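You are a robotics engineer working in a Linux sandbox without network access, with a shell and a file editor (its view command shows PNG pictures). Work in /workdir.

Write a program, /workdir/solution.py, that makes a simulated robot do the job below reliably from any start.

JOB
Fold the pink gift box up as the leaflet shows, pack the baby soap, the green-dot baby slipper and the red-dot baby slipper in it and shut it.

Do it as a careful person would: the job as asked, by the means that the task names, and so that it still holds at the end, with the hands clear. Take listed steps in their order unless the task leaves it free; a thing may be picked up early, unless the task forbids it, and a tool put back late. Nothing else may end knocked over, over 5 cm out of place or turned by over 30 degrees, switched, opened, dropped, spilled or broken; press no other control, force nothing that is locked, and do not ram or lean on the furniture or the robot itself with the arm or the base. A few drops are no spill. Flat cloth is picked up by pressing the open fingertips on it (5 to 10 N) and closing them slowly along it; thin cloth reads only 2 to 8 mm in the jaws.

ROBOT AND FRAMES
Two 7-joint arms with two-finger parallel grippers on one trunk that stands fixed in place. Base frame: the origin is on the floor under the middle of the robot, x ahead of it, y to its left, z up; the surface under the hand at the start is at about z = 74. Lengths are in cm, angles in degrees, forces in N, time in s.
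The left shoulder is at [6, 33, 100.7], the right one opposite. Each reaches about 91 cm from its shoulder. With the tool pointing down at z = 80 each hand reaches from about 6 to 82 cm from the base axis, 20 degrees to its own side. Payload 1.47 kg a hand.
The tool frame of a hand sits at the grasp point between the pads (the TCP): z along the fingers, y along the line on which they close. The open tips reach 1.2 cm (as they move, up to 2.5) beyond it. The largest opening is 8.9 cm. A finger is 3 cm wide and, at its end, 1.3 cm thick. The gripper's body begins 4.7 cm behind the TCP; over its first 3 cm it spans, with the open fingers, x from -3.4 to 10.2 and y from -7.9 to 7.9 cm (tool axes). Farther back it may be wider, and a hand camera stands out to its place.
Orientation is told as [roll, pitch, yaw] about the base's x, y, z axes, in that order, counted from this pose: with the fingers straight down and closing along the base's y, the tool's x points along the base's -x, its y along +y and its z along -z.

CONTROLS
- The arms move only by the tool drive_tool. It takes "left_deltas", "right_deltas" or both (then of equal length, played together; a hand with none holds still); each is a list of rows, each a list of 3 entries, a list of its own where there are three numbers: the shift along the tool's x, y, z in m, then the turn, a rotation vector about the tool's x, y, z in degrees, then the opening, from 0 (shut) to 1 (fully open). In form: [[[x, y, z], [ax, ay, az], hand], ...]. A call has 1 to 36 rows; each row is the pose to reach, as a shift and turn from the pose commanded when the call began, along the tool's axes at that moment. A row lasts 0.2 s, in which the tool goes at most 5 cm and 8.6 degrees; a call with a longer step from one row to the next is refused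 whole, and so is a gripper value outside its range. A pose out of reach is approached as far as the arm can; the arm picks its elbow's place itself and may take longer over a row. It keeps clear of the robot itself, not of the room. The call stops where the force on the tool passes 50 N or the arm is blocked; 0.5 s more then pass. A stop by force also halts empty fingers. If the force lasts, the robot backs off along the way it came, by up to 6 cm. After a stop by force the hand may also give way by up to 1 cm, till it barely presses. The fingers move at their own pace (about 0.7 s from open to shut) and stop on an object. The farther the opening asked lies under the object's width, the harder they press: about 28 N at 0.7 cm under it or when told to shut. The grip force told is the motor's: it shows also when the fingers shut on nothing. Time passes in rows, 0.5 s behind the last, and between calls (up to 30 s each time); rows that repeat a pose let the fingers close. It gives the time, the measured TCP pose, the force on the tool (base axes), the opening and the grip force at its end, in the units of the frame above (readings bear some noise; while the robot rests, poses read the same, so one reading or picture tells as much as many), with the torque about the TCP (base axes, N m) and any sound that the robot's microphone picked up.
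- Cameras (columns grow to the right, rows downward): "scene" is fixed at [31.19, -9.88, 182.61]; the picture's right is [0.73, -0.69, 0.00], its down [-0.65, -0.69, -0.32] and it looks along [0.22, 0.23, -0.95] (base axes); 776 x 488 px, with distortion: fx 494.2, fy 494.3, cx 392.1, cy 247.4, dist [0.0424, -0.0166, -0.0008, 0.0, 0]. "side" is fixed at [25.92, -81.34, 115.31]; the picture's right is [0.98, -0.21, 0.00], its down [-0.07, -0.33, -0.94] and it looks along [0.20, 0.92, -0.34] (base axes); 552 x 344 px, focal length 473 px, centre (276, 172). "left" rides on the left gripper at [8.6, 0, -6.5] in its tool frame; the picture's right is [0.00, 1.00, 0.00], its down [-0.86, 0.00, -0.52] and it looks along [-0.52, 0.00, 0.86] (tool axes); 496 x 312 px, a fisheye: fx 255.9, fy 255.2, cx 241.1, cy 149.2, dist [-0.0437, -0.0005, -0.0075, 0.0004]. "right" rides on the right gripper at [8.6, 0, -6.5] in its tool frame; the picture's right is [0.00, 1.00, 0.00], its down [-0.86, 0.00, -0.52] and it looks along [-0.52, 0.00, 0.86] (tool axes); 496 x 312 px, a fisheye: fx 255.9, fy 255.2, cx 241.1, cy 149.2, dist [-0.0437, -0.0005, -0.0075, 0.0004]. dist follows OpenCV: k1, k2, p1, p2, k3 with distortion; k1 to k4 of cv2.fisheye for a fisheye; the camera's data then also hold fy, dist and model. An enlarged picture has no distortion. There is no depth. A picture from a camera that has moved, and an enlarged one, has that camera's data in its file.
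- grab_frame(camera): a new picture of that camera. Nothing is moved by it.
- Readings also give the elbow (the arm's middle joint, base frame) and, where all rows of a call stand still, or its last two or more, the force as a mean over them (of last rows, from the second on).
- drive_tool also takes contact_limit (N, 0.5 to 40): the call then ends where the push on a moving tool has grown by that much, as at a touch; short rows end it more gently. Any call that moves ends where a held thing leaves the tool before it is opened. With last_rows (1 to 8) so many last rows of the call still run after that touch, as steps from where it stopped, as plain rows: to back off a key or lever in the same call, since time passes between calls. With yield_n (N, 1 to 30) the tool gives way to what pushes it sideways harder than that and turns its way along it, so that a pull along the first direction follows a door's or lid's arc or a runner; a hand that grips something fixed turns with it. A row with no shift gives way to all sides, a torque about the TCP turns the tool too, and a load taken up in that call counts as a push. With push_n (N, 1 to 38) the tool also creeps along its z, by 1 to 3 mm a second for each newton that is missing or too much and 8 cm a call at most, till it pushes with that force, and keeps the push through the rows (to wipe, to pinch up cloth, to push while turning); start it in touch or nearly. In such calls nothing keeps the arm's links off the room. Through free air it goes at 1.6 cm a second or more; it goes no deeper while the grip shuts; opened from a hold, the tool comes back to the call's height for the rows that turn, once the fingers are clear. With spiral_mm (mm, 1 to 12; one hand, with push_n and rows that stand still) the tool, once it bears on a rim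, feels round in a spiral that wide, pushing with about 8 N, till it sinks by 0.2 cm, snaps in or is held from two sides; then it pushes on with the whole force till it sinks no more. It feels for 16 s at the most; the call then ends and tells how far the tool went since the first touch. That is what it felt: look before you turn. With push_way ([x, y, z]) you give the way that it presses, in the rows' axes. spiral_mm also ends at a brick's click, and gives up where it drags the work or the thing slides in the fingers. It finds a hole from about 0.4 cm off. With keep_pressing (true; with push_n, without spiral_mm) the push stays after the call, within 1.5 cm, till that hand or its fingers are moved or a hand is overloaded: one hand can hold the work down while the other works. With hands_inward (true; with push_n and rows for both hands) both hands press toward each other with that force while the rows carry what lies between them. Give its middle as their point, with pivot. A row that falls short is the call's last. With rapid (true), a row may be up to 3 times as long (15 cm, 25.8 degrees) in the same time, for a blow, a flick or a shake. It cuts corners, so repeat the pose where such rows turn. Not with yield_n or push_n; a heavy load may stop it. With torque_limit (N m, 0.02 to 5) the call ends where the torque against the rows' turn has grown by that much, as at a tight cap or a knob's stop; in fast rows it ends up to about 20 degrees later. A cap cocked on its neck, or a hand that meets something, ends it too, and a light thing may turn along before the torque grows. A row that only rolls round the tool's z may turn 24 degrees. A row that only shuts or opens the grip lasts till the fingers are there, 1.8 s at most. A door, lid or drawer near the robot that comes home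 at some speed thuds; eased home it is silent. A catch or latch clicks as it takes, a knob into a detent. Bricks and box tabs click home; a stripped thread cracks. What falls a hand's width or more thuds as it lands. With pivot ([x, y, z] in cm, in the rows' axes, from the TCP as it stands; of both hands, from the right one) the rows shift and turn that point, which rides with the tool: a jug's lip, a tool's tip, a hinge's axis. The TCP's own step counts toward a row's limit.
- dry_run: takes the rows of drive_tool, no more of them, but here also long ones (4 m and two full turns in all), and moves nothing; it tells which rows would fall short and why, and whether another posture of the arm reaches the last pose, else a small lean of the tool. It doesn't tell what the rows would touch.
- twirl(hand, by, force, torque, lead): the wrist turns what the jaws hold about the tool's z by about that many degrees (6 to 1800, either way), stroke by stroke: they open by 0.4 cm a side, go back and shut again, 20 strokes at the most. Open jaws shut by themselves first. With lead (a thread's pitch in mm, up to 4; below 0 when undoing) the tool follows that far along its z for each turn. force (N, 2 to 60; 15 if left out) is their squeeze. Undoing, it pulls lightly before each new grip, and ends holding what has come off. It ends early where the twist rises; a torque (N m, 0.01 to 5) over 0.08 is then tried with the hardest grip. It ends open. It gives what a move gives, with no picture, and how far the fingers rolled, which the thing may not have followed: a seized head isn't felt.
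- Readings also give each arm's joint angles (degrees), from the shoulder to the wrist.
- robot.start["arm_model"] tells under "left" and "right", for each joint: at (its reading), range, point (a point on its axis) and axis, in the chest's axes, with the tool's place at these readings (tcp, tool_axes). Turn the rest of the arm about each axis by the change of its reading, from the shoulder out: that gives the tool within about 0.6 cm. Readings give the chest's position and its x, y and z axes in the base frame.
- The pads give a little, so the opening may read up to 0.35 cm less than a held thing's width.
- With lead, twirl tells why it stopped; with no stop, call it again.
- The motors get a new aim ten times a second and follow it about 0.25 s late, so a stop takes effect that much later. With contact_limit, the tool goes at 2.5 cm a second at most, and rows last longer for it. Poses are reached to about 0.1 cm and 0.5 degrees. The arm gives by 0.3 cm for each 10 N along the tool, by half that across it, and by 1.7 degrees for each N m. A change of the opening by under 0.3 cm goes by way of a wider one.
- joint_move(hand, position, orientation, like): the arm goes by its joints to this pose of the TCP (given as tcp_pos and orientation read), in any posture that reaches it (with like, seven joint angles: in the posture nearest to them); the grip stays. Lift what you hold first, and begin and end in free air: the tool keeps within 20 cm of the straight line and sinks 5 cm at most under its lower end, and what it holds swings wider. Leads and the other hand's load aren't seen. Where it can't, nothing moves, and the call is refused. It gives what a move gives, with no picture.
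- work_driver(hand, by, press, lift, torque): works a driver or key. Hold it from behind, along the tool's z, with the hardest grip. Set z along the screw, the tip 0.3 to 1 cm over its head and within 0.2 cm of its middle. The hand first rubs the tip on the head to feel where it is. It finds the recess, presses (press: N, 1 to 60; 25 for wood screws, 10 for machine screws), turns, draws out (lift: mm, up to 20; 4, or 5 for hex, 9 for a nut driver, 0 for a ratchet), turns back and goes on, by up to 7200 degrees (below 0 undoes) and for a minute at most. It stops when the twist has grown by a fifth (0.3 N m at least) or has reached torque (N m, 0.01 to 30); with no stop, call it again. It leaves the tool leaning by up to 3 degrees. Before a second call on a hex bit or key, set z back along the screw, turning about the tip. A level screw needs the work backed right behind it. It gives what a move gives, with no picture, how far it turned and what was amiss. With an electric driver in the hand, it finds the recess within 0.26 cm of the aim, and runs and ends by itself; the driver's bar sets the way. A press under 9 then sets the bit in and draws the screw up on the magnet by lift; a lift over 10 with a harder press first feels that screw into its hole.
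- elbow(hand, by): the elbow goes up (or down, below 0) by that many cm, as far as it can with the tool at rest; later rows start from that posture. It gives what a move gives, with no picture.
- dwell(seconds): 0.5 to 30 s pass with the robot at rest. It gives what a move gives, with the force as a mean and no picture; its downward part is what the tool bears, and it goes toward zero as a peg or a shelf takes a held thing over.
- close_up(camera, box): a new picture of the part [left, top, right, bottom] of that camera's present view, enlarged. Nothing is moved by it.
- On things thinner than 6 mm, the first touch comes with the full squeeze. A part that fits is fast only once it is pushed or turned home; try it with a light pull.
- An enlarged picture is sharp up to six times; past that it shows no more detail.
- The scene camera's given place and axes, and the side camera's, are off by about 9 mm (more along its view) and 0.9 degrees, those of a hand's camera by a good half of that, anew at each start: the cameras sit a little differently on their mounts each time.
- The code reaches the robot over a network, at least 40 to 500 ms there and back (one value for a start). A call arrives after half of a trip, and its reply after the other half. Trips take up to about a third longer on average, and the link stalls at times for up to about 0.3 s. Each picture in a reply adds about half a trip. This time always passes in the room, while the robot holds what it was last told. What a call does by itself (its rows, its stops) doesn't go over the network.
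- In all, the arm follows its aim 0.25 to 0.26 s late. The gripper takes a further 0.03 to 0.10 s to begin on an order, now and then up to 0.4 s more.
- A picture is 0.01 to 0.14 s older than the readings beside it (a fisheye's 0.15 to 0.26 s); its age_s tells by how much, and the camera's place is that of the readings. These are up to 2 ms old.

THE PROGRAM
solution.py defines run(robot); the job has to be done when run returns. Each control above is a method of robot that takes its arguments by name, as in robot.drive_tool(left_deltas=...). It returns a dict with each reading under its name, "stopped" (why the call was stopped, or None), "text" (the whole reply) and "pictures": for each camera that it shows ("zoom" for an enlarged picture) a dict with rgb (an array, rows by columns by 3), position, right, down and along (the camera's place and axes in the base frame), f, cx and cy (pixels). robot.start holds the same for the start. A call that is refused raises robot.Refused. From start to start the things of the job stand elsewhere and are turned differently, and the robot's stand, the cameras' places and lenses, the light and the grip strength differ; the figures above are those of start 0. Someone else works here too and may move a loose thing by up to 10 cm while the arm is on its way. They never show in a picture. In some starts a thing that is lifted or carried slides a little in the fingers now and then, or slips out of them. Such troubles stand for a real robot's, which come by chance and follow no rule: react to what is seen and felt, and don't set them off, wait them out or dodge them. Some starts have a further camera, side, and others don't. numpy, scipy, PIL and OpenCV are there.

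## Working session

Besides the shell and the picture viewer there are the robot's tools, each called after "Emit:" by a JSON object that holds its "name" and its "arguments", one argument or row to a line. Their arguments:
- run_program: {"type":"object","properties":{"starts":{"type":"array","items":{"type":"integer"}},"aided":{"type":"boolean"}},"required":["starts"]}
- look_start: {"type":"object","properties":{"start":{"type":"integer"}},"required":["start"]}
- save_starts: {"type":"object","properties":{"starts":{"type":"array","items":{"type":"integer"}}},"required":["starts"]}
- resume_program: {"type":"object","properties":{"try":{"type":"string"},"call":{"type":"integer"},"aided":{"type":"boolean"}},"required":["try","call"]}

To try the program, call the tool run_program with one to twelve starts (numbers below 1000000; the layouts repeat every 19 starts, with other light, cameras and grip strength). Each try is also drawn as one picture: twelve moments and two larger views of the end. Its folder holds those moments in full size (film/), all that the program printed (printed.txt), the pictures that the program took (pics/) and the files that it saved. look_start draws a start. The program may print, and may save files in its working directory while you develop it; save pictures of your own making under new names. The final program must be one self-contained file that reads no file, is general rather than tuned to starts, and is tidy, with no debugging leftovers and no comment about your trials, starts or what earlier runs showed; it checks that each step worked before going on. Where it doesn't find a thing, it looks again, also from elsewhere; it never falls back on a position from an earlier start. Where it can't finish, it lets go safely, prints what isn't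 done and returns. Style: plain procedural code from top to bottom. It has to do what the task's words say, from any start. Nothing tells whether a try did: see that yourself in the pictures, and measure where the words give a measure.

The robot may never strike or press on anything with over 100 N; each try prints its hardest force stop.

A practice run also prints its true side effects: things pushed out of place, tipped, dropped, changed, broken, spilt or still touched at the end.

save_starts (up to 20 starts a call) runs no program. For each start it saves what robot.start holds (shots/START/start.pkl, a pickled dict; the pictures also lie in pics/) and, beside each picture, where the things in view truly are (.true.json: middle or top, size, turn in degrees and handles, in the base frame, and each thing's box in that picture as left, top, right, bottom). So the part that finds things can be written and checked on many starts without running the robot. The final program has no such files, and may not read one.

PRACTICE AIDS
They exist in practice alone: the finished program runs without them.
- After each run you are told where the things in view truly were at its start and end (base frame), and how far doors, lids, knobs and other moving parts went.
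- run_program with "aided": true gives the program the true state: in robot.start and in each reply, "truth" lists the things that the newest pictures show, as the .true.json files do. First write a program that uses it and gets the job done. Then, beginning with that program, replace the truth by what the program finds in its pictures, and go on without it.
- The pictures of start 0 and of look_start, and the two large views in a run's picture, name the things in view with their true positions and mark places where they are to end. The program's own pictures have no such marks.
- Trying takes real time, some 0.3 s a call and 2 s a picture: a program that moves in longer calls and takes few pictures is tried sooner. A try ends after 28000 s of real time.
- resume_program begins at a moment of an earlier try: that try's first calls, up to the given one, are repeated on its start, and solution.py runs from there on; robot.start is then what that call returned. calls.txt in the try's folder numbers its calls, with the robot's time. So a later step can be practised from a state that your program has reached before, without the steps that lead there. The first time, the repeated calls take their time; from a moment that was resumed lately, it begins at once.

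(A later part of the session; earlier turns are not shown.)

Emit:
{"name": "run_program", "arguments": {
  "starts": [115,116,117,119,121,123,124,125,126,128,130,132],
  "aided": true
}}

```text
start 115: the program ran to its end; ended at 853 s after 411 calls; force stops 0; side effects: none; picture: runs/074_start115/film.png
truly, at the start (base frame, cm): pink gift box middle [45.7, -9.4, 74.1], turned 5.0 degrees; baby soap middle [52.4, 27.1, 75.2], turned 67.0 degrees; pink gift box inside top [45.7, -9.0, 74.3], turned 5.0 degrees; green-dot baby slipper middle [26.1, 21.5, 75.6], turned 121.0 degrees; red-dot baby slipper middle [37.4, -32.0, 75.6], turned 85.0 degrees; pink gift box front wall middle [46.5, -18.5, 74.1], turned to 0.0 degrees (shut 90.0, open 0.0); pink gift box left front ear middle [33.3, -19.5, 74.1], turned to -0.0 degrees (shut 90.0, open 0.0); pink gift box tuck flap middle [43.5, 17.5, 74.1], turned to -0.0 degrees (shut 90.0, open 0.0); pink gift box lid middle [44.2, 8.8, 74.1], turned to -0.0 degrees (shut 90.0, open 0.0); pink gift box left outer wall middle [31.9, -10.5, 74.1], turned to 0.0 degrees (shut 90.0, open 0.0); pink gift box right lid wing middle [56.1, 9.9, 74.1], turned to 0.0 degrees (shut 90.0, open 0.0); pink gift box left wall top middle [28.5, -10.8, 74.1], turned to 0.0 degrees (shut 90.0, open 0.0); pink gift box left lid wing middle [32.3, 7.9, 74.1], turned to 0.0 degrees (shut 90.0, open 0.0); pink gift box back wall middle [44.9, -0.2, 74.1], turned to -0.0 degrees (shut 90.0, open 0.0); pink gift box right front ear middle [59.6, -17.3, 74.1], turned to -0.0 degrees (shut 90.0, open 0.0); pink gift box left inner wall middle [25.2, -11.1, 74.1], turned to 0.0 degrees (shut 90.0, open 0.0)
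truly, at the end (base frame, cm): pink gift box middle [48.3, 0.6, 74.1], turned -88.0 degrees; baby soap middle [48.3, 0.6, 75.5], turned 2.0 degrees; pink gift box inside top [48.7, 0.6, 74.3], turned -88.0 degrees; green-dot baby slipper middle [48.1, 6.4, 75.9], turned -88.0 degrees; red-dot baby slipper middle [48.8, -5.2, 75.9], turned -88.0 degrees; pink gift box left wall top middle [47.9, 11.1, 80.3], turned to 87.6 degrees (shut 90.0, open 0.0); pink gift box right wall top middle [48.7, -10.0, 80.3], turned to 86.1 degrees (shut 90.0, open 0.0); pink gift box left outer wall middle [47.9, 11.4, 77.2], turned to 89.6 degrees (shut 90.0, open 0.0); pink gift box left front ear middle [44.4, 10.9, 77.1], turned to 89.5 degrees (shut 90.0, open 0.0); pink gift box left lid wing middle [47.9, 10.3, 77.8], turned to 89.0 degrees (shut 90.0, open 0.0); pink gift box left inner wall middle [47.9, 10.7, 77.3], turned to 91.7 degrees (shut 90.0, open 0.0); pink gift box right front ear middle [45.2, -10.1, 77.1], turned to 89.5 degrees (shut 90.0, open 0.0); pink gift box right outer wall middle [48.7, -10.3, 77.2], turned to 89.6 degrees (shut 90.0, open 0.0); pink gift box left back ear middle [51.2, 11.2, 77.0], turned to 89.6 degrees (shut 90.0, open 0.0); pink gift box right lid wing middle [48.6, -9.2, 77.8], turned to 89.0 degrees (shut 90.0, open 0.0); pink gift box right inner wall middle [48.7, -9.6, 77.3], turned to 93.2 degrees (shut 90.0, open 0.0)
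truly, parts that move: pink gift box front wall turns from 90 (shut) to 0 (open) degrees: 0 at the start, -3 to 144.2 on the way, 89.1 at the end; pink gift box left front ear turns from 90 (shut) to 0 (open) degrees: -0 at the start, -17.6 to 143.9 on the way, 89.5 at the end; pink gift box tuck flap turns from 90 (shut) to 0 (open) degrees: -0 at the start, -0.1 to 116.1 on the way, 88.6 at the end; pink gift box lid turns from 90 (shut) to 0 (open) degrees: -0 at the start, -2.7 to 91 on the way, 90.9 at the end; pink gift box left outer wall turns from 90 (shut) to 0 (open) degrees: 0 at the start, -1 to 90.4 on the way, 89.6 at the end; pink gift box right lid wing turns from 90 (shut) to 0 (open) degrees: 0 at the start, -0.1 to 142.3 on the way, 89 at the end; pink gift box left wall top turns from 90 (shut) to 0 (open) degrees: 0 at the start, -0.3 to 91.9 on the way, 87.6 at the end; pink gift box left lid wing turns from 90 (shut) to 0 (open) degrees: 0 at the start, -0.6 to 145.9 on the way, 89 at the end
The box is folded, packed and shut.

start 116: the program ran to its end; ended at 903 s after 407 calls; force stops 0; side effects: none; picture: runs/074_start116/film.png
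truly, at the start (base frame, cm): pink gift box middle [53.6, 5.8, 74.1], turned -99.0 degrees; baby soap middle [64.2, 40.0, 75.2], turned -30.0 degrees; pink gift box inside top [54.0, 5.7, 74.3], turned -99.0 degrees; green-dot baby slipper middle [51.3, 41.8, 75.6], turned -12.0 degrees; red-dot baby slipper middle [59.0, -25.1, 75.6], turned -81.0 degrees; pink gift box right front ear middle [42.5, -5.8, 74.1], turned to -0.0 degrees (shut 90.0, open 0.0); pink gift box right outer wall middle [51.3, -8.0, 74.1], turned to 0.0 degrees (shut 90.0, open 0.0); pink gift box right wall top middle [50.8, -11.3, 74.1], turned to 0.0 degrees (shut 90.0, open 0.0); pink gift box right inner wall middle [50.2, -14.6, 74.1], turned to 0.0 degrees (shut 90.0, open 0.0); pink gift box front wall middle [44.5, 7.2, 74.1], turned to 0.0 degrees (shut 90.0, open 0.0); pink gift box right back ear middle [60.4, -8.8, 74.1], turned to 0.0 degrees (shut 90.0, open 0.0); pink gift box left front ear middle [46.8, 20.3, 74.1], turned to -0.0 degrees (shut 90.0, open 0.0); pink gift box back wall middle [62.7, 4.3, 74.1], turned to -0.0 degrees (shut 90.0, open 0.0); pink gift box left inner wall middle [56.9, 26.1, 74.1], turned to 0.0 degrees (shut 90.0, open 0.0); pink gift box left wall top middle [56.4, 22.8, 74.1], turned to 0.0 degrees (shut 90.0, open 0.0); pink gift box left outer wall middle [55.8, 19.5, 74.1], turned to 0.0 degrees (shut 90.0, open 0.0)
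truly, at the end (base frame, cm): pink gift box middle [48.5, 7.0, 74.1], turned -91.0 degrees; baby soap middle [48.7, 7.0, 75.5], turned 179.0 degrees; pink gift box inside top [48.9, 7.0, 74.3], turned -91.0 degrees; green-dot baby slipper middle [48.9, 12.9, 75.9], turned -91.0 degrees; red-dot baby slipper middle [58.9, -25.3, 75.6], turned -84.0 degrees; pink gift box left wall top middle [48.7, 17.5, 80.2], turned to 92.1 degrees (shut 90.0, open 0.0); pink gift box right wall top middle [48.4, -3.5, 80.2], turned to 93.2 degrees (shut 90.0, open 0.0); pink gift box left outer wall middle [48.7, 17.8, 77.2], turned to 89.6 degrees (shut 90.0, open 0.0); pink gift box left front ear middle [45.2, 17.5, 77.1], turned to 89.5 degrees (shut 90.0, open 0.0); pink gift box left lid wing middle [48.7, 16.7, 77.8], turned to 89.0 degrees (shut 90.0, open 0.0); pink gift box left inner wall middle [48.7, 17.1, 77.2], turned to 87.2 degrees (shut 90.0, open 0.0); pink gift box right outer wall middle [48.4, -3.9, 77.2], turned to 89.6 degrees (shut 90.0, open 0.0); pink gift box right front ear middle [44.9, -3.5, 77.1], turned to 89.5 degrees (shut 90.0, open 0.0); pink gift box left back ear middle [52.0, 17.4, 77.0], turned to 89.6 degrees (shut 90.0, open 0.0); pink gift box right lid wing middle [48.4, -2.8, 77.8], turned to 89.0 degrees (shut 90.0, open 0.0); pink gift box right inner wall middle [48.4, -3.2, 77.2], turned to 86.1 degrees (shut 90.0, open 0.0)
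truly, parts that move: pink gift box right front ear turns from 90 (shut) to 0 (open) degrees: -0 at the start, -15.7 to 144.4 on the way, 89.5 at the end; pink gift box right outer wall turns from 90 (shut) to 0 (open) degrees: 0 at the start, -2 to 90.4 on the way, 89.6 at the end; pink gift box right wall top turns from 90 (shut) to 0 (open) degrees: 0 at the start, -0.4 to 93.2 on the way, 93.2 at the end; pink gift box right inner wall turns from 90 (shut) to 0 (open) degrees: 0 at the start, -0.2 to 109.4 on the way, 86.1 at the end; pink gift box front wall turns from 90 (shut) to 0 (open) degrees: 0 at the start, -3.4 to 143.4 on the way, 89.1 at the end; pink gift box right back ear turns from 90 (shut) to 0 (open) degrees: 0 at the start, -27.1 to 142.9 on the way, 89.6 at the end; pink gift box left front ear turns from 90 (shut) to 0 (open) degrees: -0 at the start, -15.7 to 141.6 on the way, 89.5 at the end; pink gift box back wall turns from 90 (shut) to 0 (open) degrees: -0 at the start, -0 to 147.4 on the way, 91.3 at the end
Trying again, as the right hand was stopped: stopped in row 5 (right hand): the held thing left the tool; the commanded pose is now the measured one.
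Trying again, as the right hand was stopped: stopped in row 2 (right hand): the held thing left the tool; the commanded pose is now the measured one.
The box is folded, packed and shut.

start 117: the program ran to its end; ended at 12 s after 6 calls; force stops 0; side effects: none; picture: runs/074_start117/film.png
truly, at the start (base frame, cm): pink gift box middle [51.9, -2.0, 74.1], turned 124.0 degrees; baby soap middle [72.6, 30.2, 75.2], turned 13.0 degrees; pink gift box inside top [51.6, -2.2, 74.3], turned 124.0 degrees; green-dot baby slipper middle [55.2, 37.7, 75.6], turned 163.0 degrees; red-dot baby slipper middle [52.5, -24.6, 75.6], turned 83.0 degrees; pink gift box left lid wing middle [43.5, -22.2, 74.1], turned to 0.0 degrees (shut 90.0, open 0.0); pink gift box lid middle [36.8, -12.3, 74.1], turned to -0.0 degrees (shut 90.0, open 0.0); pink gift box back wall middle [44.3, -7.2, 74.1], turned to -0.0 degrees (shut 90.0, open 0.0); pink gift box left back ear middle [51.9, -18.0, 74.1], turned to 0.0 degrees (shut 90.0, open 0.0); pink gift box tuck flap middle [29.7, -17.2, 74.1], turned to -0.0 degrees (shut 90.0, open 0.0); pink gift box left outer wall middle [59.7, -13.5, 74.1], turned to 0.0 degrees (shut 90.0, open 0.0); pink gift box left wall top middle [61.7, -16.3, 74.1], turned to 0.0 degrees (shut 90.0, open 0.0); small left-foot black cat slipper middle [48.8, -36.1, 77.0], turned 94.0 degrees; pink gift box right lid wing middle [30.0, -2.5, 74.1], turned to 0.0 degrees (shut 90.0, open 0.0); pink gift box right front ear middle [51.9, 14.1, 74.1], turned to -0.0 degrees (shut 90.0, open 0.0); pink gift box left inner wall middle [63.5, -19.0, 74.1], turned to 0.0 degrees (shut 90.0, open 0.0)
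truly, at the end (base frame, cm): pink gift box middle [51.9, -2.0, 74.1], turned 124.0 degrees; baby soap middle [72.6, 30.2, 75.2], turned 13.0 degrees; pink gift box inside top [51.6, -2.2, 74.3], turned 124.0 degrees; green-dot baby slipper middle [55.2, 37.7, 75.6], turned 163.0 degrees; red-dot baby slipper middle [52.5, -24.6, 75.6], turned 83.0 degrees; small left-foot black cat slipper middle [48.8, -36.1, 77.0], turned 94.0 degrees; pink gift box left back ear middle [51.9, -18.0, 74.1], turned to 0.0 degrees (shut 90.0, open 0.0); pink gift box left lid wing middle [43.5, -22.2, 74.1], turned to 0.0 degrees (shut 90.0, open 0.0); pink gift box left wall top middle [61.7, -16.3, 74.1], turned to 0.0 degrees (shut 90.0, open 0.0); pink gift box left inner wall middle [63.5, -19.0, 74.1], turned to 0.0 degrees (shut 90.0, open 0.0); pink gift box left outer wall middle [59.7, -13.5, 74.1], turned to 0.0 degrees (shut 90.0, open 0.0); pink gift box right front ear middle [51.9, 14.1, 74.1], turned to -0.0 degrees (shut 90.0, open 0.0); pink gift box lid middle [36.8, -12.3, 74.1], turned to -0.0 degrees (shut 90.0, open 0.0); small right-foot pink mule middle [48.8, -45.8, 76.5], turned -95.0 degrees; pink gift box back wall middle [44.3, -7.2, 74.1], turned to -0.0 degrees (shut 90.0, open 0.0); pink gift box right inner wall middle [40.3, 15.0, 74.1], turned to 0.0 degrees (shut 90.0, open 0.0)
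truly, parts that move: pink gift box left lid wing turns from 90 (shut) to 0 (open) degrees: 0 at the start, 0 to 0 on the way, 0 at the end; pink gift box lid turns from 90 (shut) to 0 (open) degrees: -0 at the start, -0 to -0 on the way, -0 at the end; pink gift box back wall turns from 90 (shut) to 0 (open) degrees: -0 at the start, -0 to -0 on the way, -0 at the end; pink gift box left back ear turns from 90 (shut) to 0 (open) degrees: 0 at the start, 0 to 0 on the way, 0 at the end; pink gift box tuck flap turns from 90 (shut) to 0 (open) degrees: -0 at the start, -0 to -0 on the way, -0 at the end; pink gift box left outer wall turns from 90 (shut) to 0 (open) degrees: 0 at the start, 0 to 0 on the way, 0 at the end; pink gift box left wall top turns from 90 (shut) to 0 (open) degrees: 0 at the start, 0 to 0 on the way, 0 at the end; pink gift box right lid wing turns from 90 (shut) to 0 (open) degrees: 0 at the start, 0 to 0 on the way, 0 at the end
Stopped, as the left arm was stopped: stopped (left hand): the arm was blocked; the commanded pose is now the measured one. Not done: fold the box; pack the baby soap; pack the green-dot baby slipper; pack the red-dot baby slipper; shut the box.

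start 119: the program ran to its end; ended at 860 s after 404 calls; force stops 0; side effects: none; picture: runs/074_start119/film.png
truly, at the start (base frame, cm): pink gift box middle [49.3, 4.4, 74.1], turned -98.0 degrees; baby soap middle [59.6, 35.3, 75.2], turned -116.0 degrees; pink gift box inside top [49.7, 4.4, 74.3], turned -98.0 degrees; green-dot baby slipper middle [40.1, 33.1, 75.6], turned -158.0 degrees; red-dot baby slipper middle [38.0, -26.4, 75.6], turned 93.0 degrees; pink gift box left inner wall middle [52.3, 24.8, 74.1], turned to 0.0 degrees (shut 90.0, open 0.0); pink gift box right front ear middle [38.5, -7.4, 74.1], turned to -0.0 degrees (shut 90.0, open 0.0); pink gift box left front ear middle [42.3, 18.8, 74.1], turned to -0.0 degrees (shut 90.0, open 0.0); pink gift box left wall top middle [51.8, 21.5, 74.1], turned to 0.0 degrees (shut 90.0, open 0.0); pink gift box right outer wall middle [47.3, -9.3, 74.1], turned to 0.0 degrees (shut 90.0, open 0.0); pink gift box right wall top middle [46.8, -12.7, 74.1], turned to 0.0 degrees (shut 90.0, open 0.0); pink gift box right inner wall middle [46.4, -16.0, 74.1], turned to 0.0 degrees (shut 90.0, open 0.0); pink gift box left outer wall middle [51.4, 18.2, 74.1], turned to 0.0 degrees (shut 90.0, open 0.0); pink gift box front wall middle [40.3, 5.8, 74.1], turned to 0.0 degrees (shut 90.0, open 0.0); pink gift box right back ear middle [56.4, -10.0, 74.1], turned to 0.0 degrees (shut 90.0, open 0.0); pink gift box left back ear middle [60.2, 16.2, 74.1], turned to 0.0 degrees (shut 90.0, open 0.0)
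truly, at the end (base frame, cm): pink gift box middle [48.3, 6.0, 74.1], turned -89.0 degrees; baby soap middle [48.1, 6.0, 75.5], turned -178.0 degrees; pink gift box inside top [48.7, 6.0, 74.3], turned -89.0 degrees; green-dot baby slipper middle [48.1, 12.0, 75.9], turned -89.0 degrees; red-dot baby slipper middle [48.7, 0.7, 75.9], turned -88.0 degrees; pink gift box left wall top middle [48.1, 16.5, 80.3], turned to 86.4 degrees (shut 90.0, open 0.0); pink gift box right wall top middle [48.5, -4.5, 80.3], turned to 79.4 degrees (shut 90.0, open 0.0); pink gift box left lid wing middle [48.0, 15.7, 78.2], turned to 88.9 degrees (shut 90.0, open 0.0); pink gift box left outer wall middle [48.1, 16.9, 77.2], turned to 89.6 degrees (shut 90.0, open 0.0); pink gift box left front ear middle [44.7, 16.5, 77.1], turned to 89.5 degrees (shut 90.0, open 0.0); pink gift box left inner wall middle [48.1, 16.1, 77.3], turned to 92.9 degrees (shut 90.0, open 0.0); pink gift box right lid wing middle [48.3, -3.7, 78.2], turned to 88.9 degrees (shut 90.0, open 0.0); pink gift box right outer wall middle [48.5, -4.8, 77.2], turned to 89.6 degrees (shut 90.0, open 0.0); pink gift box right front ear middle [45.1, -4.6, 77.1], turned to 89.5 degrees (shut 90.0, open 0.0); pink gift box right inner wall middle [48.5, -4.1, 77.4], turned to 99.8 degrees (shut 90.0, open 0.0); pink gift box left back ear middle [51.5, 16.6, 77.0], turned to 89.6 degrees (shut 90.0, open 0.0)
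truly, parts that move: pink gift box left inner wall turns from 90 (shut) to 0 (open) degrees: 0 at the start, 0 to 110 on the way, 92.9 at the end; pink gift box right front ear turns from 90 (shut) to 0 (open) degrees: -0 at the start, -17.4 to 142.4 on the way, 89.5 at the end; pink gift box left front ear turns from 90 (shut) to 0 (open) degrees: -0 at the start, -17.4 to 141.7 on the way, 89.5 at the end; pink gift box left wall top turns from 90 (shut) to 0 (open) degrees: 0 at the start, -0.2 to 90.6 on the way, 86.4 at the end; pink gift box right outer wall turns from 90 (shut) to 0 (open) degrees: 0 at the start, 0 to 90.4 on the way, 89.6 at the end; pink gift box right wall top turns from 90 (shut) to 0 (open) degrees: 0 at the start, -0.2 to 80.2 on the way, 79.4 at the end; pink gift box right inner wall turns from 90 (shut) to 0 (open) degrees: 0 at the start, 0 to 109.9 on the way, 99.8 at the end; pink gift box left outer wall turns from 90 (shut) to 0 (open) degrees: 0 at the start, 0 to 90.4 on the way, 89.6 at the end
The box is folded, packed and shut.

start 121: the program ran to its end; ended at 799 s after 388 calls; force stops 0; side effects: none; picture: runs/074_start121/film.png
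truly, at the start (base frame, cm): pink gift box middle [40.3, -2.9, 74.1], turned -80.0 degrees; baby soap middle [54.3, 24.0, 75.2], turned -176.0 degrees; pink gift box inside top [40.7, -2.9, 74.3], turned -80.0 degrees; green-dot baby slipper middle [43.7, 37.6, 75.6], turned 172.0 degrees; red-dot baby slipper middle [26.2, -25.0, 75.6], turned 19.0 degrees; pink gift box right back ear middle [51.5, -14.4, 74.1], turned to 0.0 degrees (shut 90.0, open 0.0); pink gift box right lid wing middle [60.5, -11.5, 74.1], turned to 0.0 degrees (shut 90.0, open 0.0); pink gift box right outer wall middle [42.7, -16.6, 74.1], turned to 0.0 degrees (shut 90.0, open 0.0); pink gift box right wall top middle [43.3, -19.9, 74.1], turned to 0.0 degrees (shut 90.0, open 0.0); pink gift box right inner wall middle [43.9, -23.2, 74.1], turned to 0.0 degrees (shut 90.0, open 0.0); pink gift box back wall middle [49.4, -1.3, 74.1], turned to -0.0 degrees (shut 90.0, open 0.0); pink gift box lid middle [58.2, 0.3, 74.1], turned to -0.0 degrees (shut 90.0, open 0.0); pink gift box right front ear middle [33.7, -17.5, 74.1], turned to -0.0 degrees (shut 90.0, open 0.0); pink gift box tuck flap middle [66.8, 1.8, 74.1], turned to -0.0 degrees (shut 90.0, open 0.0); pink gift box left inner wall middle [36.7, 17.4, 74.1], turned to 0.0 degrees (shut 90.0, open 0.0); pink gift box front wall middle [31.2, -4.5, 74.1], turned to 0.0 degrees (shut 90.0, open 0.0)
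truly, at the end (base frame, cm): pink gift box middle [48.7, 6.2, 74.1], turned -88.0 degrees; baby soap middle [48.4, 6.6, 75.5], turned 1.0 degrees; pink gift box inside top [49.1, 6.2, 74.3], turned -88.0 degrees; green-dot baby slipper middle [48.8, 12.2, 75.9], turned 91.0 degrees; red-dot baby slipper middle [49.2, 0.4, 75.9], turned 91.0 degrees; pink gift box left wall top middle [48.3, 16.7, 80.3], turned to 88.6 degrees (shut 90.0, open 0.0); pink gift box right wall top middle [49.0, -4.3, 80.2], turned to 92.4 degrees (shut 90.0, open 0.0); pink gift box left outer wall middle [48.3, 17.1, 77.2], turned to 89.5 degrees (shut 90.0, open 0.0); pink gift box left front ear middle [44.9, 16.6, 77.1], turned to 89.5 degrees (shut 90.0, open 0.0); pink gift box left lid wing middle [48.4, 15.9, 77.8], turned to 89.0 degrees (shut 90.0, open 0.0); pink gift box left inner wall middle [48.4, 16.3, 77.3], turned to 90.8 degrees (shut 90.0, open 0.0); pink gift box right front ear middle [45.5, -4.4, 77.1], turned to 89.5 degrees (shut 90.0, open 0.0); pink gift box right outer wall middle [49.0, -4.6, 77.2], turned to 89.6 degrees (shut 90.0, open 0.0); pink gift box left back ear middle [51.7, 16.8, 77.0], turned to 89.6 degrees (shut 90.0, open 0.0); pink gift box right lid wing middle [48.9, -3.5, 77.8], turned to 89.0 degrees (shut 90.0, open 0.0); pink gift box right inner wall middle [49.0, -3.9, 77.2], turned to 86.9 degrees (shut 90.0, open 0.0)
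truly, parts that move: pink gift box right back ear turns from 90 (shut) to 0 (open) degrees: 0 at the start, -27.1 to 142.4 on the way, 89.6 at the end; pink gift box right lid wing turns from 90 (shut) to 0 (open) degrees: 0 at the start, -0.3 to 141.2 on the way, 89 at the end; pink gift box right outer wall turns from 90 (shut) to 0 (open) degrees: 0 at the start, 0 to 90.4 on the way, 89.6 at the end; pink gift box right wall top turns from 90 (shut) to 0 (open) degrees: 0 at the start, -0.1 to 92.4 on the way, 92.4 at the end; pink gift box right inner wall turns from 90 (shut) to 0 (open) degrees: 0 at the start, 0 to 110 on the way, 86.9 at the end; pink gift box back wall turns from 90 (shut) to 0 (open) degrees: -0 at the start, -0 to 147.4 on the way, 91.3 at the end; pink gift box lid turns from 90 (shut) to 0 (open) degrees: -0 at the start, -2.4 to 91 on the way, 91 at the end; pink gift box right front ear turns from 90 (shut) to 0 (open) degrees: -0 at the start, -19.7 to 142.4 on the way, 89.5 at the end
The box is folded, packed and shut.

start 123: the program ran to its end; ended at 116 s after 60 calls; force stops 1, the hardest at 50 N; side effects: none; picture: runs/074_start123/film.png
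truly, at the start (base frame, cm): pink gift box middle [49.2, -2.0, 74.1], turned -102.0 degrees; baby soap middle [65.6, 28.2, 75.2], turned 22.0 degrees; pink gift box inside top [49.6, -2.1, 74.3], turned -102.0 degrees; green-dot baby slipper middle [44.9, 38.7, 75.6], turned 13.0 degrees; red-dot baby slipper middle [36.9, -28.9, 75.6], turned 81.0 degrees; pink gift box right outer wall middle [46.4, -15.6, 74.1], turned to 0.0 degrees (shut 90.0, open 0.0); pink gift box right wall top middle [45.7, -18.9, 74.1], turned to 0.0 degrees (shut 90.0, open 0.0); pink gift box right front ear middle [37.6, -13.1, 74.1], turned to -0.0 degrees (shut 90.0, open 0.0); pink gift box right inner wall middle [45.0, -22.2, 74.1], turned to 0.0 degrees (shut 90.0, open 0.0); pink gift box left inner wall middle [53.4, 18.2, 74.1], turned to 0.0 degrees (shut 90.0, open 0.0); pink gift box right back ear middle [55.4, -16.8, 74.1], turned to 0.0 degrees (shut 90.0, open 0.0); pink gift box left front ear middle [43.0, 12.8, 74.1], turned to -0.0 degrees (shut 90.0, open 0.0); pink gift box left wall top middle [52.7, 14.9, 74.1], turned to 0.0 degrees (shut 90.0, open 0.0); pink gift box front wall middle [40.2, -0.1, 74.1], turned to 0.0 degrees (shut 90.0, open 0.0); pink gift box left outer wall middle [52.0, 11.6, 74.1], turned to 0.0 degrees (shut 90.0, open 0.0); pink gift box back wall middle [58.2, -3.9, 74.1], turned to -0.0 degrees (shut 90.0, open 0.0)
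truly, at the end (base frame, cm): pink gift box middle [43.3, 3.7, 74.2], turned -93.0 degrees; baby soap middle [65.6, 28.2, 75.2], turned 22.0 degrees; pink gift box inside top [43.7, 3.7, 74.3], turned -93.0 degrees; green-dot baby slipper middle [44.9, 38.7, 75.6], turned 13.0 degrees; red-dot baby slipper middle [36.9, -28.9, 75.6], turned 81.0 degrees; pink gift box front wall middle [34.1, 4.2, 74.2], turned to 0.1 degrees (shut 90.0, open 0.0); pink gift box back wall middle [52.5, 3.2, 74.2], turned to -0.0 degrees (shut 90.0, open 0.0); pink gift box right front ear middle [33.5, -9.0, 74.2], turned to 0.0 degrees (shut 90.0, open 0.0); pink gift box lid middle [61.5, 2.7, 74.2], turned to 0.0 degrees (shut 90.0, open 0.0); pink gift box right outer wall middle [42.5, -10.2, 74.2], turned to 0.0 degrees (shut 90.0, open 0.0); pink gift box left back ear middle [53.1, 16.4, 74.2], turned to 0.1 degrees (shut 90.0, open 0.0); pink gift box left lid wing middle [62.3, 14.7, 74.2], turned to 0.1 degrees (shut 90.0, open 0.0); pink gift box right wall top middle [42.3, -13.5, 74.2], turned to -0.1 degrees (shut 90.0, open 0.0); pink gift box left outer wall middle [44.0, 17.6, 74.2], turned to 0.0 degrees (shut 90.0, open 0.0); pink gift box right inner wall middle [42.1, -16.9, 74.2], turned to 0.1 degrees (shut 90.0, open 0.0); pink gift box right back ear middle [51.6, -10.0, 74.2], turned to 0.1 degrees (shut 90.0, open 0.0)
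truly, parts that move: pink gift box right outer wall turns from 90 (shut) to 0 (open) degrees: 0 at the start, 0 to 0 on the way, 0 at the end; pink gift box right wall top turns from 90 (shut) to 0 (open) degrees: 0 at the start, -0.2 to 0 on the way, -0.1 at the end; pink gift box right front ear turns from 90 (shut) to 0 (open) degrees: -0 at the start, -0 to -0 on the way, 0 at the end; pink gift box right inner wall turns from 90 (shut) to 0 (open) degrees: 0 at the start, 0 to 0.2 on the way, 0.1 at the end; pink gift box left inner wall turns from 90 (shut) to 0 (open) degrees: 0 at the start, 0 to 0.2 on the way, 0.1 at the end; pink gift box right back ear turns from 90 (shut) to 0 (open) degrees: 0 at the start, 0 to 0.1 on the way, 0.1 at the end; pink gift box left front ear turns from 90 (shut) to 0 (open) degrees: -0 at the start, -0 to -0 on the way, 0 at the end; pink gift box left wall top turns from 90 (shut) to 0 (open) degrees: 0 at the start, -0.2 to 0 on the way, -0.1 at the end
Stopped, as the right hand was stopped: stopped in row 10 (right hand): the force on the tool passed its limit at 50 N (the readings are from after the stop); the commanded pose is now the measured one. Not done: fold the box; pack the baby soap; pack the green-dot baby slipper; pack the red-dot baby slipper; shut the box.

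start 124: the program ran to its end; ended at 1129 s after 552 calls; force stops 0; side effects: none; picture: runs/074_start124/film.png
truly, at the start (base frame, cm): pink gift box middle [45.3, 6.1, 74.1], turned -95.0 degrees; baby soap middle [54.7, 40.9, 75.2], turned -145.0 degrees; pink gift box inside top [45.7, 6.1, 74.3], turned -95.0 degrees; green-dot baby slipper middle [39.3, 36.2, 75.6], turned -107.0 degrees; red-dot baby slipper middle [48.7, -22.9, 75.6], turned -85.0 degrees; pink gift box right back ear middle [53.1, -7.9, 74.1], turned to 0.0 degrees (shut 90.0, open 0.0); pink gift box right lid wing middle [62.5, -7.5, 74.1], turned to 0.0 degrees (shut 90.0, open 0.0); pink gift box left inner wall middle [47.1, 26.6, 74.1], turned to 0.0 degrees (shut 90.0, open 0.0); pink gift box back wall middle [54.5, 5.3, 74.1], turned to -0.0 degrees (shut 90.0, open 0.0); pink gift box lid middle [63.5, 4.5, 74.1], turned to -0.0 degrees (shut 90.0, open 0.0); pink gift box right outer wall middle [44.0, -7.7, 74.1], turned to 0.0 degrees (shut 90.0, open 0.0); pink gift box left wall top middle [46.8, 23.3, 74.1], turned to 0.0 degrees (shut 90.0, open 0.0); pink gift box right wall top middle [43.7, -11.1, 74.1], turned to 0.0 degrees (shut 90.0, open 0.0); pink gift box right inner wall middle [43.4, -14.4, 74.1], turned to 0.0 degrees (shut 90.0, open 0.0); pink gift box tuck flap middle [72.1, 3.7, 74.1], turned to -0.0 degrees (shut 90.0, open 0.0); pink gift box left outer wall middle [46.5, 20.0, 74.1], turned to 0.0 degrees (shut 90.0, open 0.0)
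truly, at the end (base frame, cm): pink gift box middle [48.5, 10.2, 74.1], turned -89.0 degrees; baby soap middle [48.9, 10.6, 75.5], turned 0.0 degrees; pink gift box inside top [48.9, 10.2, 74.3], turned -89.0 degrees; green-dot baby slipper middle [48.8, 16.0, 75.9], turned 90.0 degrees; red-dot baby slipper middle [48.9, 4.7, 75.9], turned -91.0 degrees; pink gift box left wall top middle [48.4, 20.7, 80.3], turned to 84.3 degrees (shut 90.0, open 0.0); pink gift box right wall top middle [48.6, -0.3, 80.3], turned to 84.2 degrees (shut 90.0, open 0.0); pink gift box left outer wall middle [48.4, 21.0, 77.2], turned to 89.6 degrees (shut 90.0, open 0.0); pink gift box left front ear middle [45.0, 20.6, 77.1], turned to 89.5 degrees (shut 90.0, open 0.0); pink gift box left lid wing middle [48.4, 19.9, 77.8], turned to 89.0 degrees (shut 90.0, open 0.0); pink gift box left inner wall middle [48.4, 20.3, 77.3], turned to 95.0 degrees (shut 90.0, open 0.0); pink gift box right outer wall middle [48.6, -0.7, 77.2], turned to 89.6 degrees (shut 90.0, open 0.0); pink gift box right front ear middle [45.2, -0.4, 77.1], turned to 89.5 degrees (shut 90.0, open 0.0); pink gift box left back ear middle [51.7, 20.7, 77.0], turned to 89.6 degrees (shut 90.0, open 0.0); pink gift box right lid wing middle [48.6, 0.4, 77.8], turned to 89.0 degrees (shut 90.0, open 0.0); pink gift box right inner wall middle [48.6, 0.0, 77.3], turned to 95.0 degrees (shut 90.0, open 0.0)
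truly, parts that move: pink gift box right back ear turns from 90 (shut) to 0 (open) degrees: 0 at the start, -23.1 to 140.8 on the way, 89.6 at the end; pink gift box right lid wing turns from 90 (shut) to 0 (open) degrees: 0 at the start, -0.9 to 141.7 on the way, 89 at the end; pink gift box left inner wall turns from 90 (shut) to 0 (open) degrees: 0 at the start, 0 to 108.9 on the way, 95 at the end; pink gift box back wall turns from 90 (shut) to 0 (open) degrees: -0 at the start, -0 to 146 on the way, 91.3 at the end; pink gift box lid turns from 90 (shut) to 0 (open) degrees: -0 at the start, -1.4 to 91 on the way, 91 at the end; pink gift box right outer wall turns from 90 (shut) to 0 (open) degrees: 0 at the start, 0 to 90.4 on the way, 89.6 at the end; pink gift box left wall top turns from 90 (shut) to 0 (open) degrees: 0 at the start, -0.2 to 98.1 on the way, 84.3 at the end; pink gift box right wall top turns from 90 (shut) to 0 (open) degrees: 0 at the start, -0.2 to 89.7 on the way, 84.2 at the end
Trying again, as the left hand was stopped: stopped in row 10 (left hand): the held thing left the tool; the commanded pose is now the measured one.
Trying again, as the left hand was stopped: stopped in row 8 (left hand): the held thing left the tool; the commanded pose is now the measured one.
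Trying again, as the left hand was stopped: stopped in row 21 (left hand): the held thing left the tool; the commanded pose is now the measured one.
Trying again, as the right hand was stopped: stopped in row 7 (right hand): the held thing left the tool; the commanded pose is now the measured one.
The box is folded, packed and shut.

start 125: the program ran to its end; ended at 82 s after 40 calls; force stops 0; side effects: none; picture: runs/074_start125/film.png
truly, at the start (base frame, cm): pink gift box middle [43.2, 9.1, 74.1], turned -98.0 degrees; baby soap middle [54.8, 37.0, 75.2], turned 115.0 degrees; pink gift box inside top [43.6, 9.0, 74.3], turned -98.0 degrees; green-dot baby slipper middle [35.0, 43.3, 75.6], turned 17.0 degrees; red-dot baby slipper middle [40.6, -25.1, 75.6], turned -81.0 degrees; pink gift box left inner wall middle [46.1, 29.5, 74.1], turned to 0.0 degrees (shut 90.0, open 0.0); pink gift box left wall top middle [45.6, 26.2, 74.1], turned to 0.0 degrees (shut 90.0, open 0.0); pink gift box left outer wall middle [45.1, 22.8, 74.1], turned to 0.0 degrees (shut 90.0, open 0.0); pink gift box left front ear middle [36.0, 23.4, 74.1], turned to -0.0 degrees (shut 90.0, open 0.0); pink gift box right back ear middle [50.3, -5.3, 74.1], turned to 0.0 degrees (shut 90.0, open 0.0); pink gift box right outer wall middle [41.2, -4.7, 74.1], turned to 0.0 degrees (shut 90.0, open 0.0); pink gift box left back ear middle [54.0, 20.9, 74.1], turned to 0.0 degrees (shut 90.0, open 0.0); pink gift box right wall top middle [40.8, -8.1, 74.1], turned to 0.0 degrees (shut 90.0, open 0.0); pink gift box back wall middle [52.3, 7.8, 74.1], turned to -0.0 degrees (shut 90.0, open 0.0); pink gift box right inner wall middle [40.3, -11.4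, 74.1], turned to 0.0 degrees (shut 90.0, open 0.0); pink gift box right front ear middle [32.4, -2.8, 74.1], turned to -0.0 degrees (shut 90.0, open 0.0)
truly, at the end (base frame, cm): pink gift box middle [43.2, 9.1, 74.1], turned -98.0 degrees; baby soap middle [54.8, 37.0, 75.2], turned 115.0 degrees; pink gift box inside top [43.6, 9.0, 74.3], turned -98.0 degrees; green-dot baby slipper middle [35.0, 43.3, 75.6], turned 17.0 degrees; red-dot baby slipper middle [40.6, -25.1, 75.6], turned -81.0 degrees; pink gift box left outer wall middle [45.1, 22.8, 74.1], turned to 0.0 degrees (shut 90.0, open 0.0); pink gift box left wall top middle [45.6, 26.2, 74.1], turned to 0.0 degrees (shut 90.0, open 0.0); pink gift box left back ear middle [54.0, 20.9, 74.1], turned to 0.0 degrees (shut 90.0, open 0.0); pink gift box left inner wall middle [46.1, 29.5, 74.1], turned to 0.0 degrees (shut 90.0, open 0.0); pink gift box right inner wall middle [40.3, -11.4, 74.1], turned to 0.0 degrees (shut 90.0, open 0.0); pink gift box left front ear middle [36.0, 23.4, 74.1], turned to -0.0 degrees (shut 90.0, open 0.0); small left-foot black cat slipper middle [43.8, -36.1, 77.0], turned 94.0 degrees; pink gift box back wall middle [52.3, 7.8, 74.1], turned to -0.0 degrees (shut 90.0, open 0.0); pink gift box right wall top middle [40.8, -8.1, 74.1], turned to 0.0 degrees (shut 90.0, open 0.0); pink gift box right back ear middle [50.3, -5.3, 74.1], turned to 0.0 degrees (shut 90.0, open 0.0); pink gift box right outer wall middle [41.2, -4.7, 74.1], turned to 0.0 degrees (shut 90.0, open 0.0)
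truly, parts that move: pink gift box left inner wall turns from 90 (shut) to 0 (open) degrees: 0 at the start, 0 to 0 on the way, 0 at the end; pink gift box left wall top turns from 90 (shut) to 0 (open) degrees: 0 at the start, 0 to 0 on the way, 0 at the end; pink gift box left outer wall turns from 90 (shut) to 0 (open) degrees: 0 at the start, 0 to 0 on the way, 0 at the end; pink gift box left front ear turns from 90 (shut) to 0 (open) degrees: -0 at the start, -0 to -0 on the way, -0 at the end; pink gift box right back ear turns from 90 (shut) to 0 (open) degrees: 0 at the start, 0 to 0 on the way, 0 at the end; pink gift box right outer wall turns from 90 (shut) to 0 (open) degrees: 0 at the start, 0 to 0 on the way, 0 at the end; pink gift box left back ear turns from 90 (shut) to 0 (open) degrees: 0 at the start, 0 to 0 on the way, 0 at the end; pink gift box right wall top turns from 90 (shut) to 0 (open) degrees: 0 at the start, 0 to 0 on the way, 0 at the end
Stopped, as the blank, the soap and the two slippers were not all found. Not done: fold the box; pack the baby soap; pack the green-dot baby slipper; pack the red-dot baby slipper; shut the box.

start 126: the program ran to its end; ended at 802 s after 392 calls; force stops 0; side effects: none; picture: runs/074_start126/film.png
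truly, at the start (base frame, cm): pink gift box middle [37.9, -3.2, 74.1], turned -63.0 degrees; baby soap middle [33.5, 28.5, 75.2], turned -159.0 degrees; pink gift box inside top [38.2, -3.1, 74.3], turned -63.0 degrees; green-dot baby slipper middle [47.7, 29.6, 75.6], turned -46.0 degrees; red-dot baby slipper middle [35.4, -33.5, 75.6], turned -86.0 degrees; pink gift box right outer wall middle [44.2, -15.6, 74.1], turned to 0.0 degrees (shut 90.0, open 0.0); pink gift box right wall top middle [45.8, -18.6, 74.1], turned to 0.0 degrees (shut 90.0, open 0.0); pink gift box right inner wall middle [47.3, -21.6, 74.1], turned to 0.0 degrees (shut 90.0, open 0.0); pink gift box right front ear middle [35.8, -19.1, 74.1], turned to -0.0 degrees (shut 90.0, open 0.0); pink gift box right back ear middle [52.0, -10.9, 74.1], turned to 0.0 degrees (shut 90.0, open 0.0); pink gift box front wall middle [29.7, -7.4, 74.1], turned to 0.0 degrees (shut 90.0, open 0.0); pink gift box back wall middle [46.1, 1.0, 74.1], turned to -0.0 degrees (shut 90.0, open 0.0); pink gift box right lid wing middle [59.7, -5.5, 74.1], turned to 0.0 degrees (shut 90.0, open 0.0); pink gift box left back ear middle [39.9, 12.7, 74.1], turned to 0.0 degrees (shut 90.0, open 0.0); pink gift box left lid wing middle [48.8, 15.8, 74.1], turned to 0.0 degrees (shut 90.0, open 0.0); pink gift box left inner wall middle [28.5, 15.1, 74.1], turned to 0.0 degrees (shut 90.0, open 0.0)
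truly, at the end (base frame, cm): pink gift box middle [48.4, 1.3, 74.1], turned -87.0 degrees; baby soap middle [48.3, 1.3, 75.5], turned 3.0 degrees; pink gift box inside top [48.8, 1.3, 74.3], turned -87.0 degrees; green-dot baby slipper middle [48.5, 7.3, 75.9], turned 92.0 degrees; red-dot baby slipper middle [49.1, -4.2, 75.9], turned 94.0 degrees; pink gift box left wall top middle [47.9, 11.8, 80.3], turned to 82.0 degrees (shut 90.0, open 0.0); pink gift box right wall top middle [49.0, -9.3, 80.3], turned to 83.8 degrees (shut 90.0, open 0.0); pink gift box left outer wall middle [47.9, 12.1, 77.2], turned to 89.6 degrees (shut 90.0, open 0.0); pink gift box left front ear middle [44.5, 11.6, 77.1], turned to 89.5 degrees (shut 90.0, open 0.0); pink gift box left lid wing middle [48.0, 11.0, 77.8], turned to 89.0 degrees (shut 90.0, open 0.0); pink gift box left inner wall middle [47.9, 11.4, 77.3], turned to 97.2 degrees (shut 90.0, open 0.0); pink gift box right front ear middle [45.5, -9.4, 77.1], turned to 89.5 degrees (shut 90.0, open 0.0); pink gift box right outer wall middle [49.0, -9.6, 77.2], turned to 89.6 degrees (shut 90.0, open 0.0); pink gift box left back ear middle [51.2, 11.9, 77.0], turned to 89.6 degrees (shut 90.0, open 0.0); pink gift box right lid wing middle [48.9, -8.5, 77.8], turned to 89.0 degrees (shut 90.0, open 0.0); pink gift box right inner wall middle [49.0, -8.9, 77.3], turned to 95.4 degrees (shut 90.0, open 0.0)
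truly, parts that move: pink gift box right outer wall turns from 90 (shut) to 0 (open) degrees: 0 at the start, -1.6 to 90.4 on the way, 89.6 at the end; pink gift box right wall top turns from 90 (shut) to 0 (open) degrees: 0 at the start, -1.6 to 84.1 on the way, 83.8 at the end; pink gift box right inner wall turns from 90 (shut) to 0 (open) degrees: 0 at the start, -1.2 to 109.4 on the way, 95.4 at the end; pink gift box right front ear turns from 90 (shut) to 0 (open) degrees: -0 at the start, -16.8 to 143.2 on the way, 89.5 at the end; pink gift box right back ear turns from 90 (shut) to 0 (open) degrees: 0 at the start, -26.5 to 142.9 on the way, 89.5 at the end; pink gift box front wall turns from 90 (shut) to 0 (open) degrees: 0 at the start, -3.7 to 143.8 on the way, 89.1 at the end; pink gift box back wall turns from 90 (shut) to 0 (open) degrees: -0 at the start, -0 to 147.2 on the way, 91.3 at the end; pink gift box right lid wing turns from 90 (shut) to 0 (open) degrees: 0 at the start, -0.8 to 142.4 on the way, 89 at the end
The box is folded, packed and shut.

start 128: the program ran to its end; ended at 463 s after 208 calls; force stops 0; side effects: none; picture: runs/074_start128/film.png
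truly, at the start (base frame, cm): pink gift box middle [39.4, -2.3, 74.1], turned -71.0 degrees; baby soap middle [56.5, 31.5, 75.2], turned 170.0 degrees; pink gift box inside top [39.8, -2.1, 74.3], turned -71.0 degrees; green-dot baby slipper middle [44.3, 35.3, 75.6], turned 72.0 degrees; red-dot baby slipper middle [39.9, -29.5, 75.6], turned -112.0 degrees; pink gift box right outer wall middle [44.0, -15.4, 74.1], turned to 0.0 degrees (shut 90.0, open 0.0); pink gift box right wall top middle [45.1, -18.6, 74.1], turned to 0.0 degrees (shut 90.0, open 0.0); pink gift box right inner wall middle [46.3, -21.7, 74.1], turned to 0.0 degrees (shut 90.0, open 0.0); pink gift box right back ear middle [52.4, -11.7, 74.1], turned to 0.0 degrees (shut 90.0, open 0.0); pink gift box right front ear middle [35.2, -17.8, 74.1], turned to -0.0 degrees (shut 90.0, open 0.0); pink gift box back wall middle [48.1, 0.8, 74.1], turned to -0.0 degrees (shut 90.0, open 0.0); pink gift box front wall middle [30.8, -5.3, 74.1], turned to 0.0 degrees (shut 90.0, open 0.0); pink gift box right lid wing middle [60.7, -7.5, 74.1], turned to 0.0 degrees (shut 90.0, open 0.0); pink gift box left back ear middle [43.6, 13.2, 74.1], turned to 0.0 degrees (shut 90.0, open 0.0); pink gift box left inner wall middle [32.6, 17.2, 74.1], turned to 0.0 degrees (shut 90.0, open 0.0); pink gift box left wall top middle [33.7, 14.0, 74.1], turned to 0.0 degrees (shut 90.0, open 0.0)
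truly, at the end (base frame, cm): pink gift box middle [46.4, -0.3, 74.1], turned -90.0 degrees; baby soap middle [56.5, 31.5, 75.2], turned 170.0 degrees; pink gift box inside top [46.8, -0.3, 74.3], turned -90.0 degrees; green-dot baby slipper middle [44.3, 35.3, 75.6], turned 72.0 degrees; red-dot baby slipper middle [61.3, -31.2, 75.6], turned -88.0 degrees; pink gift box left lid wing middle [53.1, 11.6, 86.3], turned to -0.2 degrees (shut 90.0, open 0.0); pink gift box lid middle [53.1, -0.3, 86.2], turned to 4.0 degrees (shut 90.0, open 0.0); pink gift box tuck flap middle [53.1, -0.3, 94.9], turned to -0.0 degrees (shut 90.0, open 0.0); pink gift box left back ear middle [50.1, 10.5, 77.3], turned to 82.4 degrees (shut 90.0, open 0.0); pink gift box left inner wall middle [46.5, 17.1, 81.4], turned to 1.3 degrees (shut 90.0, open 0.0); pink gift box left wall top middle [46.5, 15.0, 78.8], turned to 5.6 degrees (shut 90.0, open 0.0); pink gift box right lid wing middle [53.0, -12.3, 86.3], turned to 0.9 degrees (shut 90.0, open 0.0); pink gift box left outer wall middle [46.5, 12.7, 76.3], turned to 45.5 degrees (shut 90.0, open 0.0); pink gift box back wall middle [52.8, -0.3, 77.2], turned to 85.8 degrees (shut 90.0, open 0.0); pink gift box left front ear middle [42.7, 10.6, 77.3], turned to 81.7 degrees (shut 90.0, open 0.0); pink gift box right inner wall middle [46.4, -13.4, 80.4], turned to 66.4 degrees (shut 90.0, open 0.0)
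truly, parts that move: pink gift box right outer wall turns from 90 (shut) to 0 (open) degrees: 0 at the start, 0 to 90.3 on the way, 39.7 at the end; pink gift box right wall top turns from 90 (shut) to 0 (open) degrees: 0 at the start, -0.2 to 70.6 on the way, 39.7 at the end; pink gift box right inner wall turns from 90 (shut) to 0 (open) degrees: 0 at the start, 0 to 114.6 on the way, 66.4 at the end; pink gift box right back ear turns from 90 (shut) to 0 (open) degrees: 0 at the start, -26.8 to 139.8 on the way, 82.8 at the end; pink gift box right front ear turns from 90 (shut) to 0 (open) degrees: -0 at the start, -16.5 to 141.6 on the way, 90.9 at the end; pink gift box back wall turns from 90 (shut) to 0 (open) degrees: -0 at the start, -0 to 147.3 on the way, 85.8 at the end; pink gift box front wall turns from 90 (shut) to 0 (open) degrees: 0 at the start, -4 to 143.7 on the way, 83.3 at the end; pink gift box right lid wing turns from 90 (shut) to 0 (open) degrees: 0 at the start, 0 to 2 on the way, 0.9 at the end
Stopped, as the tabs of an inner wall did not click into their slots. Not done: fold the box; pack the baby soap; pack the green-dot baby slipper; pack the red-dot baby slipper; shut the box.

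start 130: the program ran to its end; ended at 949 s after 390 calls; force stops 0; side effects: none; picture: runs/074_start130/film.png
truly, at the start (base frame, cm): pink gift box middle [46.3, -2.4, 74.1], turned -111.0 degrees; baby soap middle [49.5, 42.2, 75.2], turned 5.0 degrees; pink gift box inside top [46.7, -2.5, 74.3], turned -111.0 degrees; green-dot baby slipper middle [32.9, 21.3, 75.6], turned -153.0 degrees; red-dot baby slipper middle [47.5, -30.9, 75.6], turned -62.0 degrees; pink gift box right outer wall middle [41.2, -15.3, 74.1], turned to 0.0 degrees (shut 90.0, open 0.0); pink gift box left front ear middle [42.7, 13.3, 74.1], turned to -0.0 degrees (shut 90.0, open 0.0); pink gift box right back ear middle [49.9, -18.0, 74.1], turned to 0.0 degrees (shut 90.0, open 0.0); pink gift box right wall top middle [40.0, -18.4, 74.1], turned to 0.0 degrees (shut 90.0, open 0.0); pink gift box back wall middle [54.9, -5.7, 74.1], turned to -0.0 degrees (shut 90.0, open 0.0); pink gift box right front ear middle [33.0, -11.4, 74.1], turned to -0.0 degrees (shut 90.0, open 0.0); pink gift box right inner wall middle [38.8, -21.5, 74.1], turned to 0.0 degrees (shut 90.0, open 0.0); pink gift box front wall middle [37.8, 1.0, 74.1], turned to 0.0 degrees (shut 90.0, open 0.0); pink gift box left inner wall middle [53.8, 16.8, 74.1], turned to 0.0 degrees (shut 90.0, open 0.0); pink gift box left wall top middle [52.6, 13.7, 74.1], turned to 0.0 degrees (shut 90.0, open 0.0); pink gift box left outer wall middle [51.4, 10.6, 74.1], turned to 0.0 degrees (shut 90.0, open 0.0)
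truly, at the end (base frame, cm): pink gift box middle [48.6, 0.8, 74.1], turned -88.0 degrees; baby soap middle [48.7, 0.6, 75.5], turned -177.0 degrees; pink gift box inside top [49.0, 0.8, 74.3], turned -88.0 degrees; green-dot baby slipper middle [48.8, 6.6, 75.9], turned 92.0 degrees; red-dot baby slipper middle [49.1, -4.7, 75.9], turned 93.0 degrees; pink gift box left wall top middle [48.3, 11.3, 80.3], turned to 87.9 degrees (shut 90.0, open 0.0); pink gift box right wall top middle [49.0, -9.7, 80.3], turned to 86.3 degrees (shut 90.0, open 0.0); pink gift box left outer wall middle [48.2, 11.7, 77.2], turned to 89.6 degrees (shut 90.0, open 0.0); pink gift box left front ear middle [44.8, 11.2, 77.1], turned to 89.5 degrees (shut 90.0, open 0.0); pink gift box left lid wing middle [48.3, 10.6, 77.8], turned to 89.0 degrees (shut 90.0, open 0.0); pink gift box left inner wall middle [48.3, 11.0, 77.3], turned to 91.4 degrees (shut 90.0, open 0.0); pink gift box right outer wall middle [49.0, -10.0, 77.2], turned to 89.6 degrees (shut 90.0, open 0.0); pink gift box right front ear middle [45.6, -9.8, 77.1], turned to 89.5 degrees (shut 90.0, open 0.0); pink gift box left back ear middle [51.6, 11.4, 77.0], turned to 89.6 degrees (shut 90.0, open 0.0); pink gift box right lid wing middle [49.0, -8.9, 77.8], turned to 89.0 degrees (shut 90.0, open 0.0); pink gift box right inner wall middle [49.0, -9.3, 77.3], turned to 93.0 degrees (shut 90.0, open 0.0)
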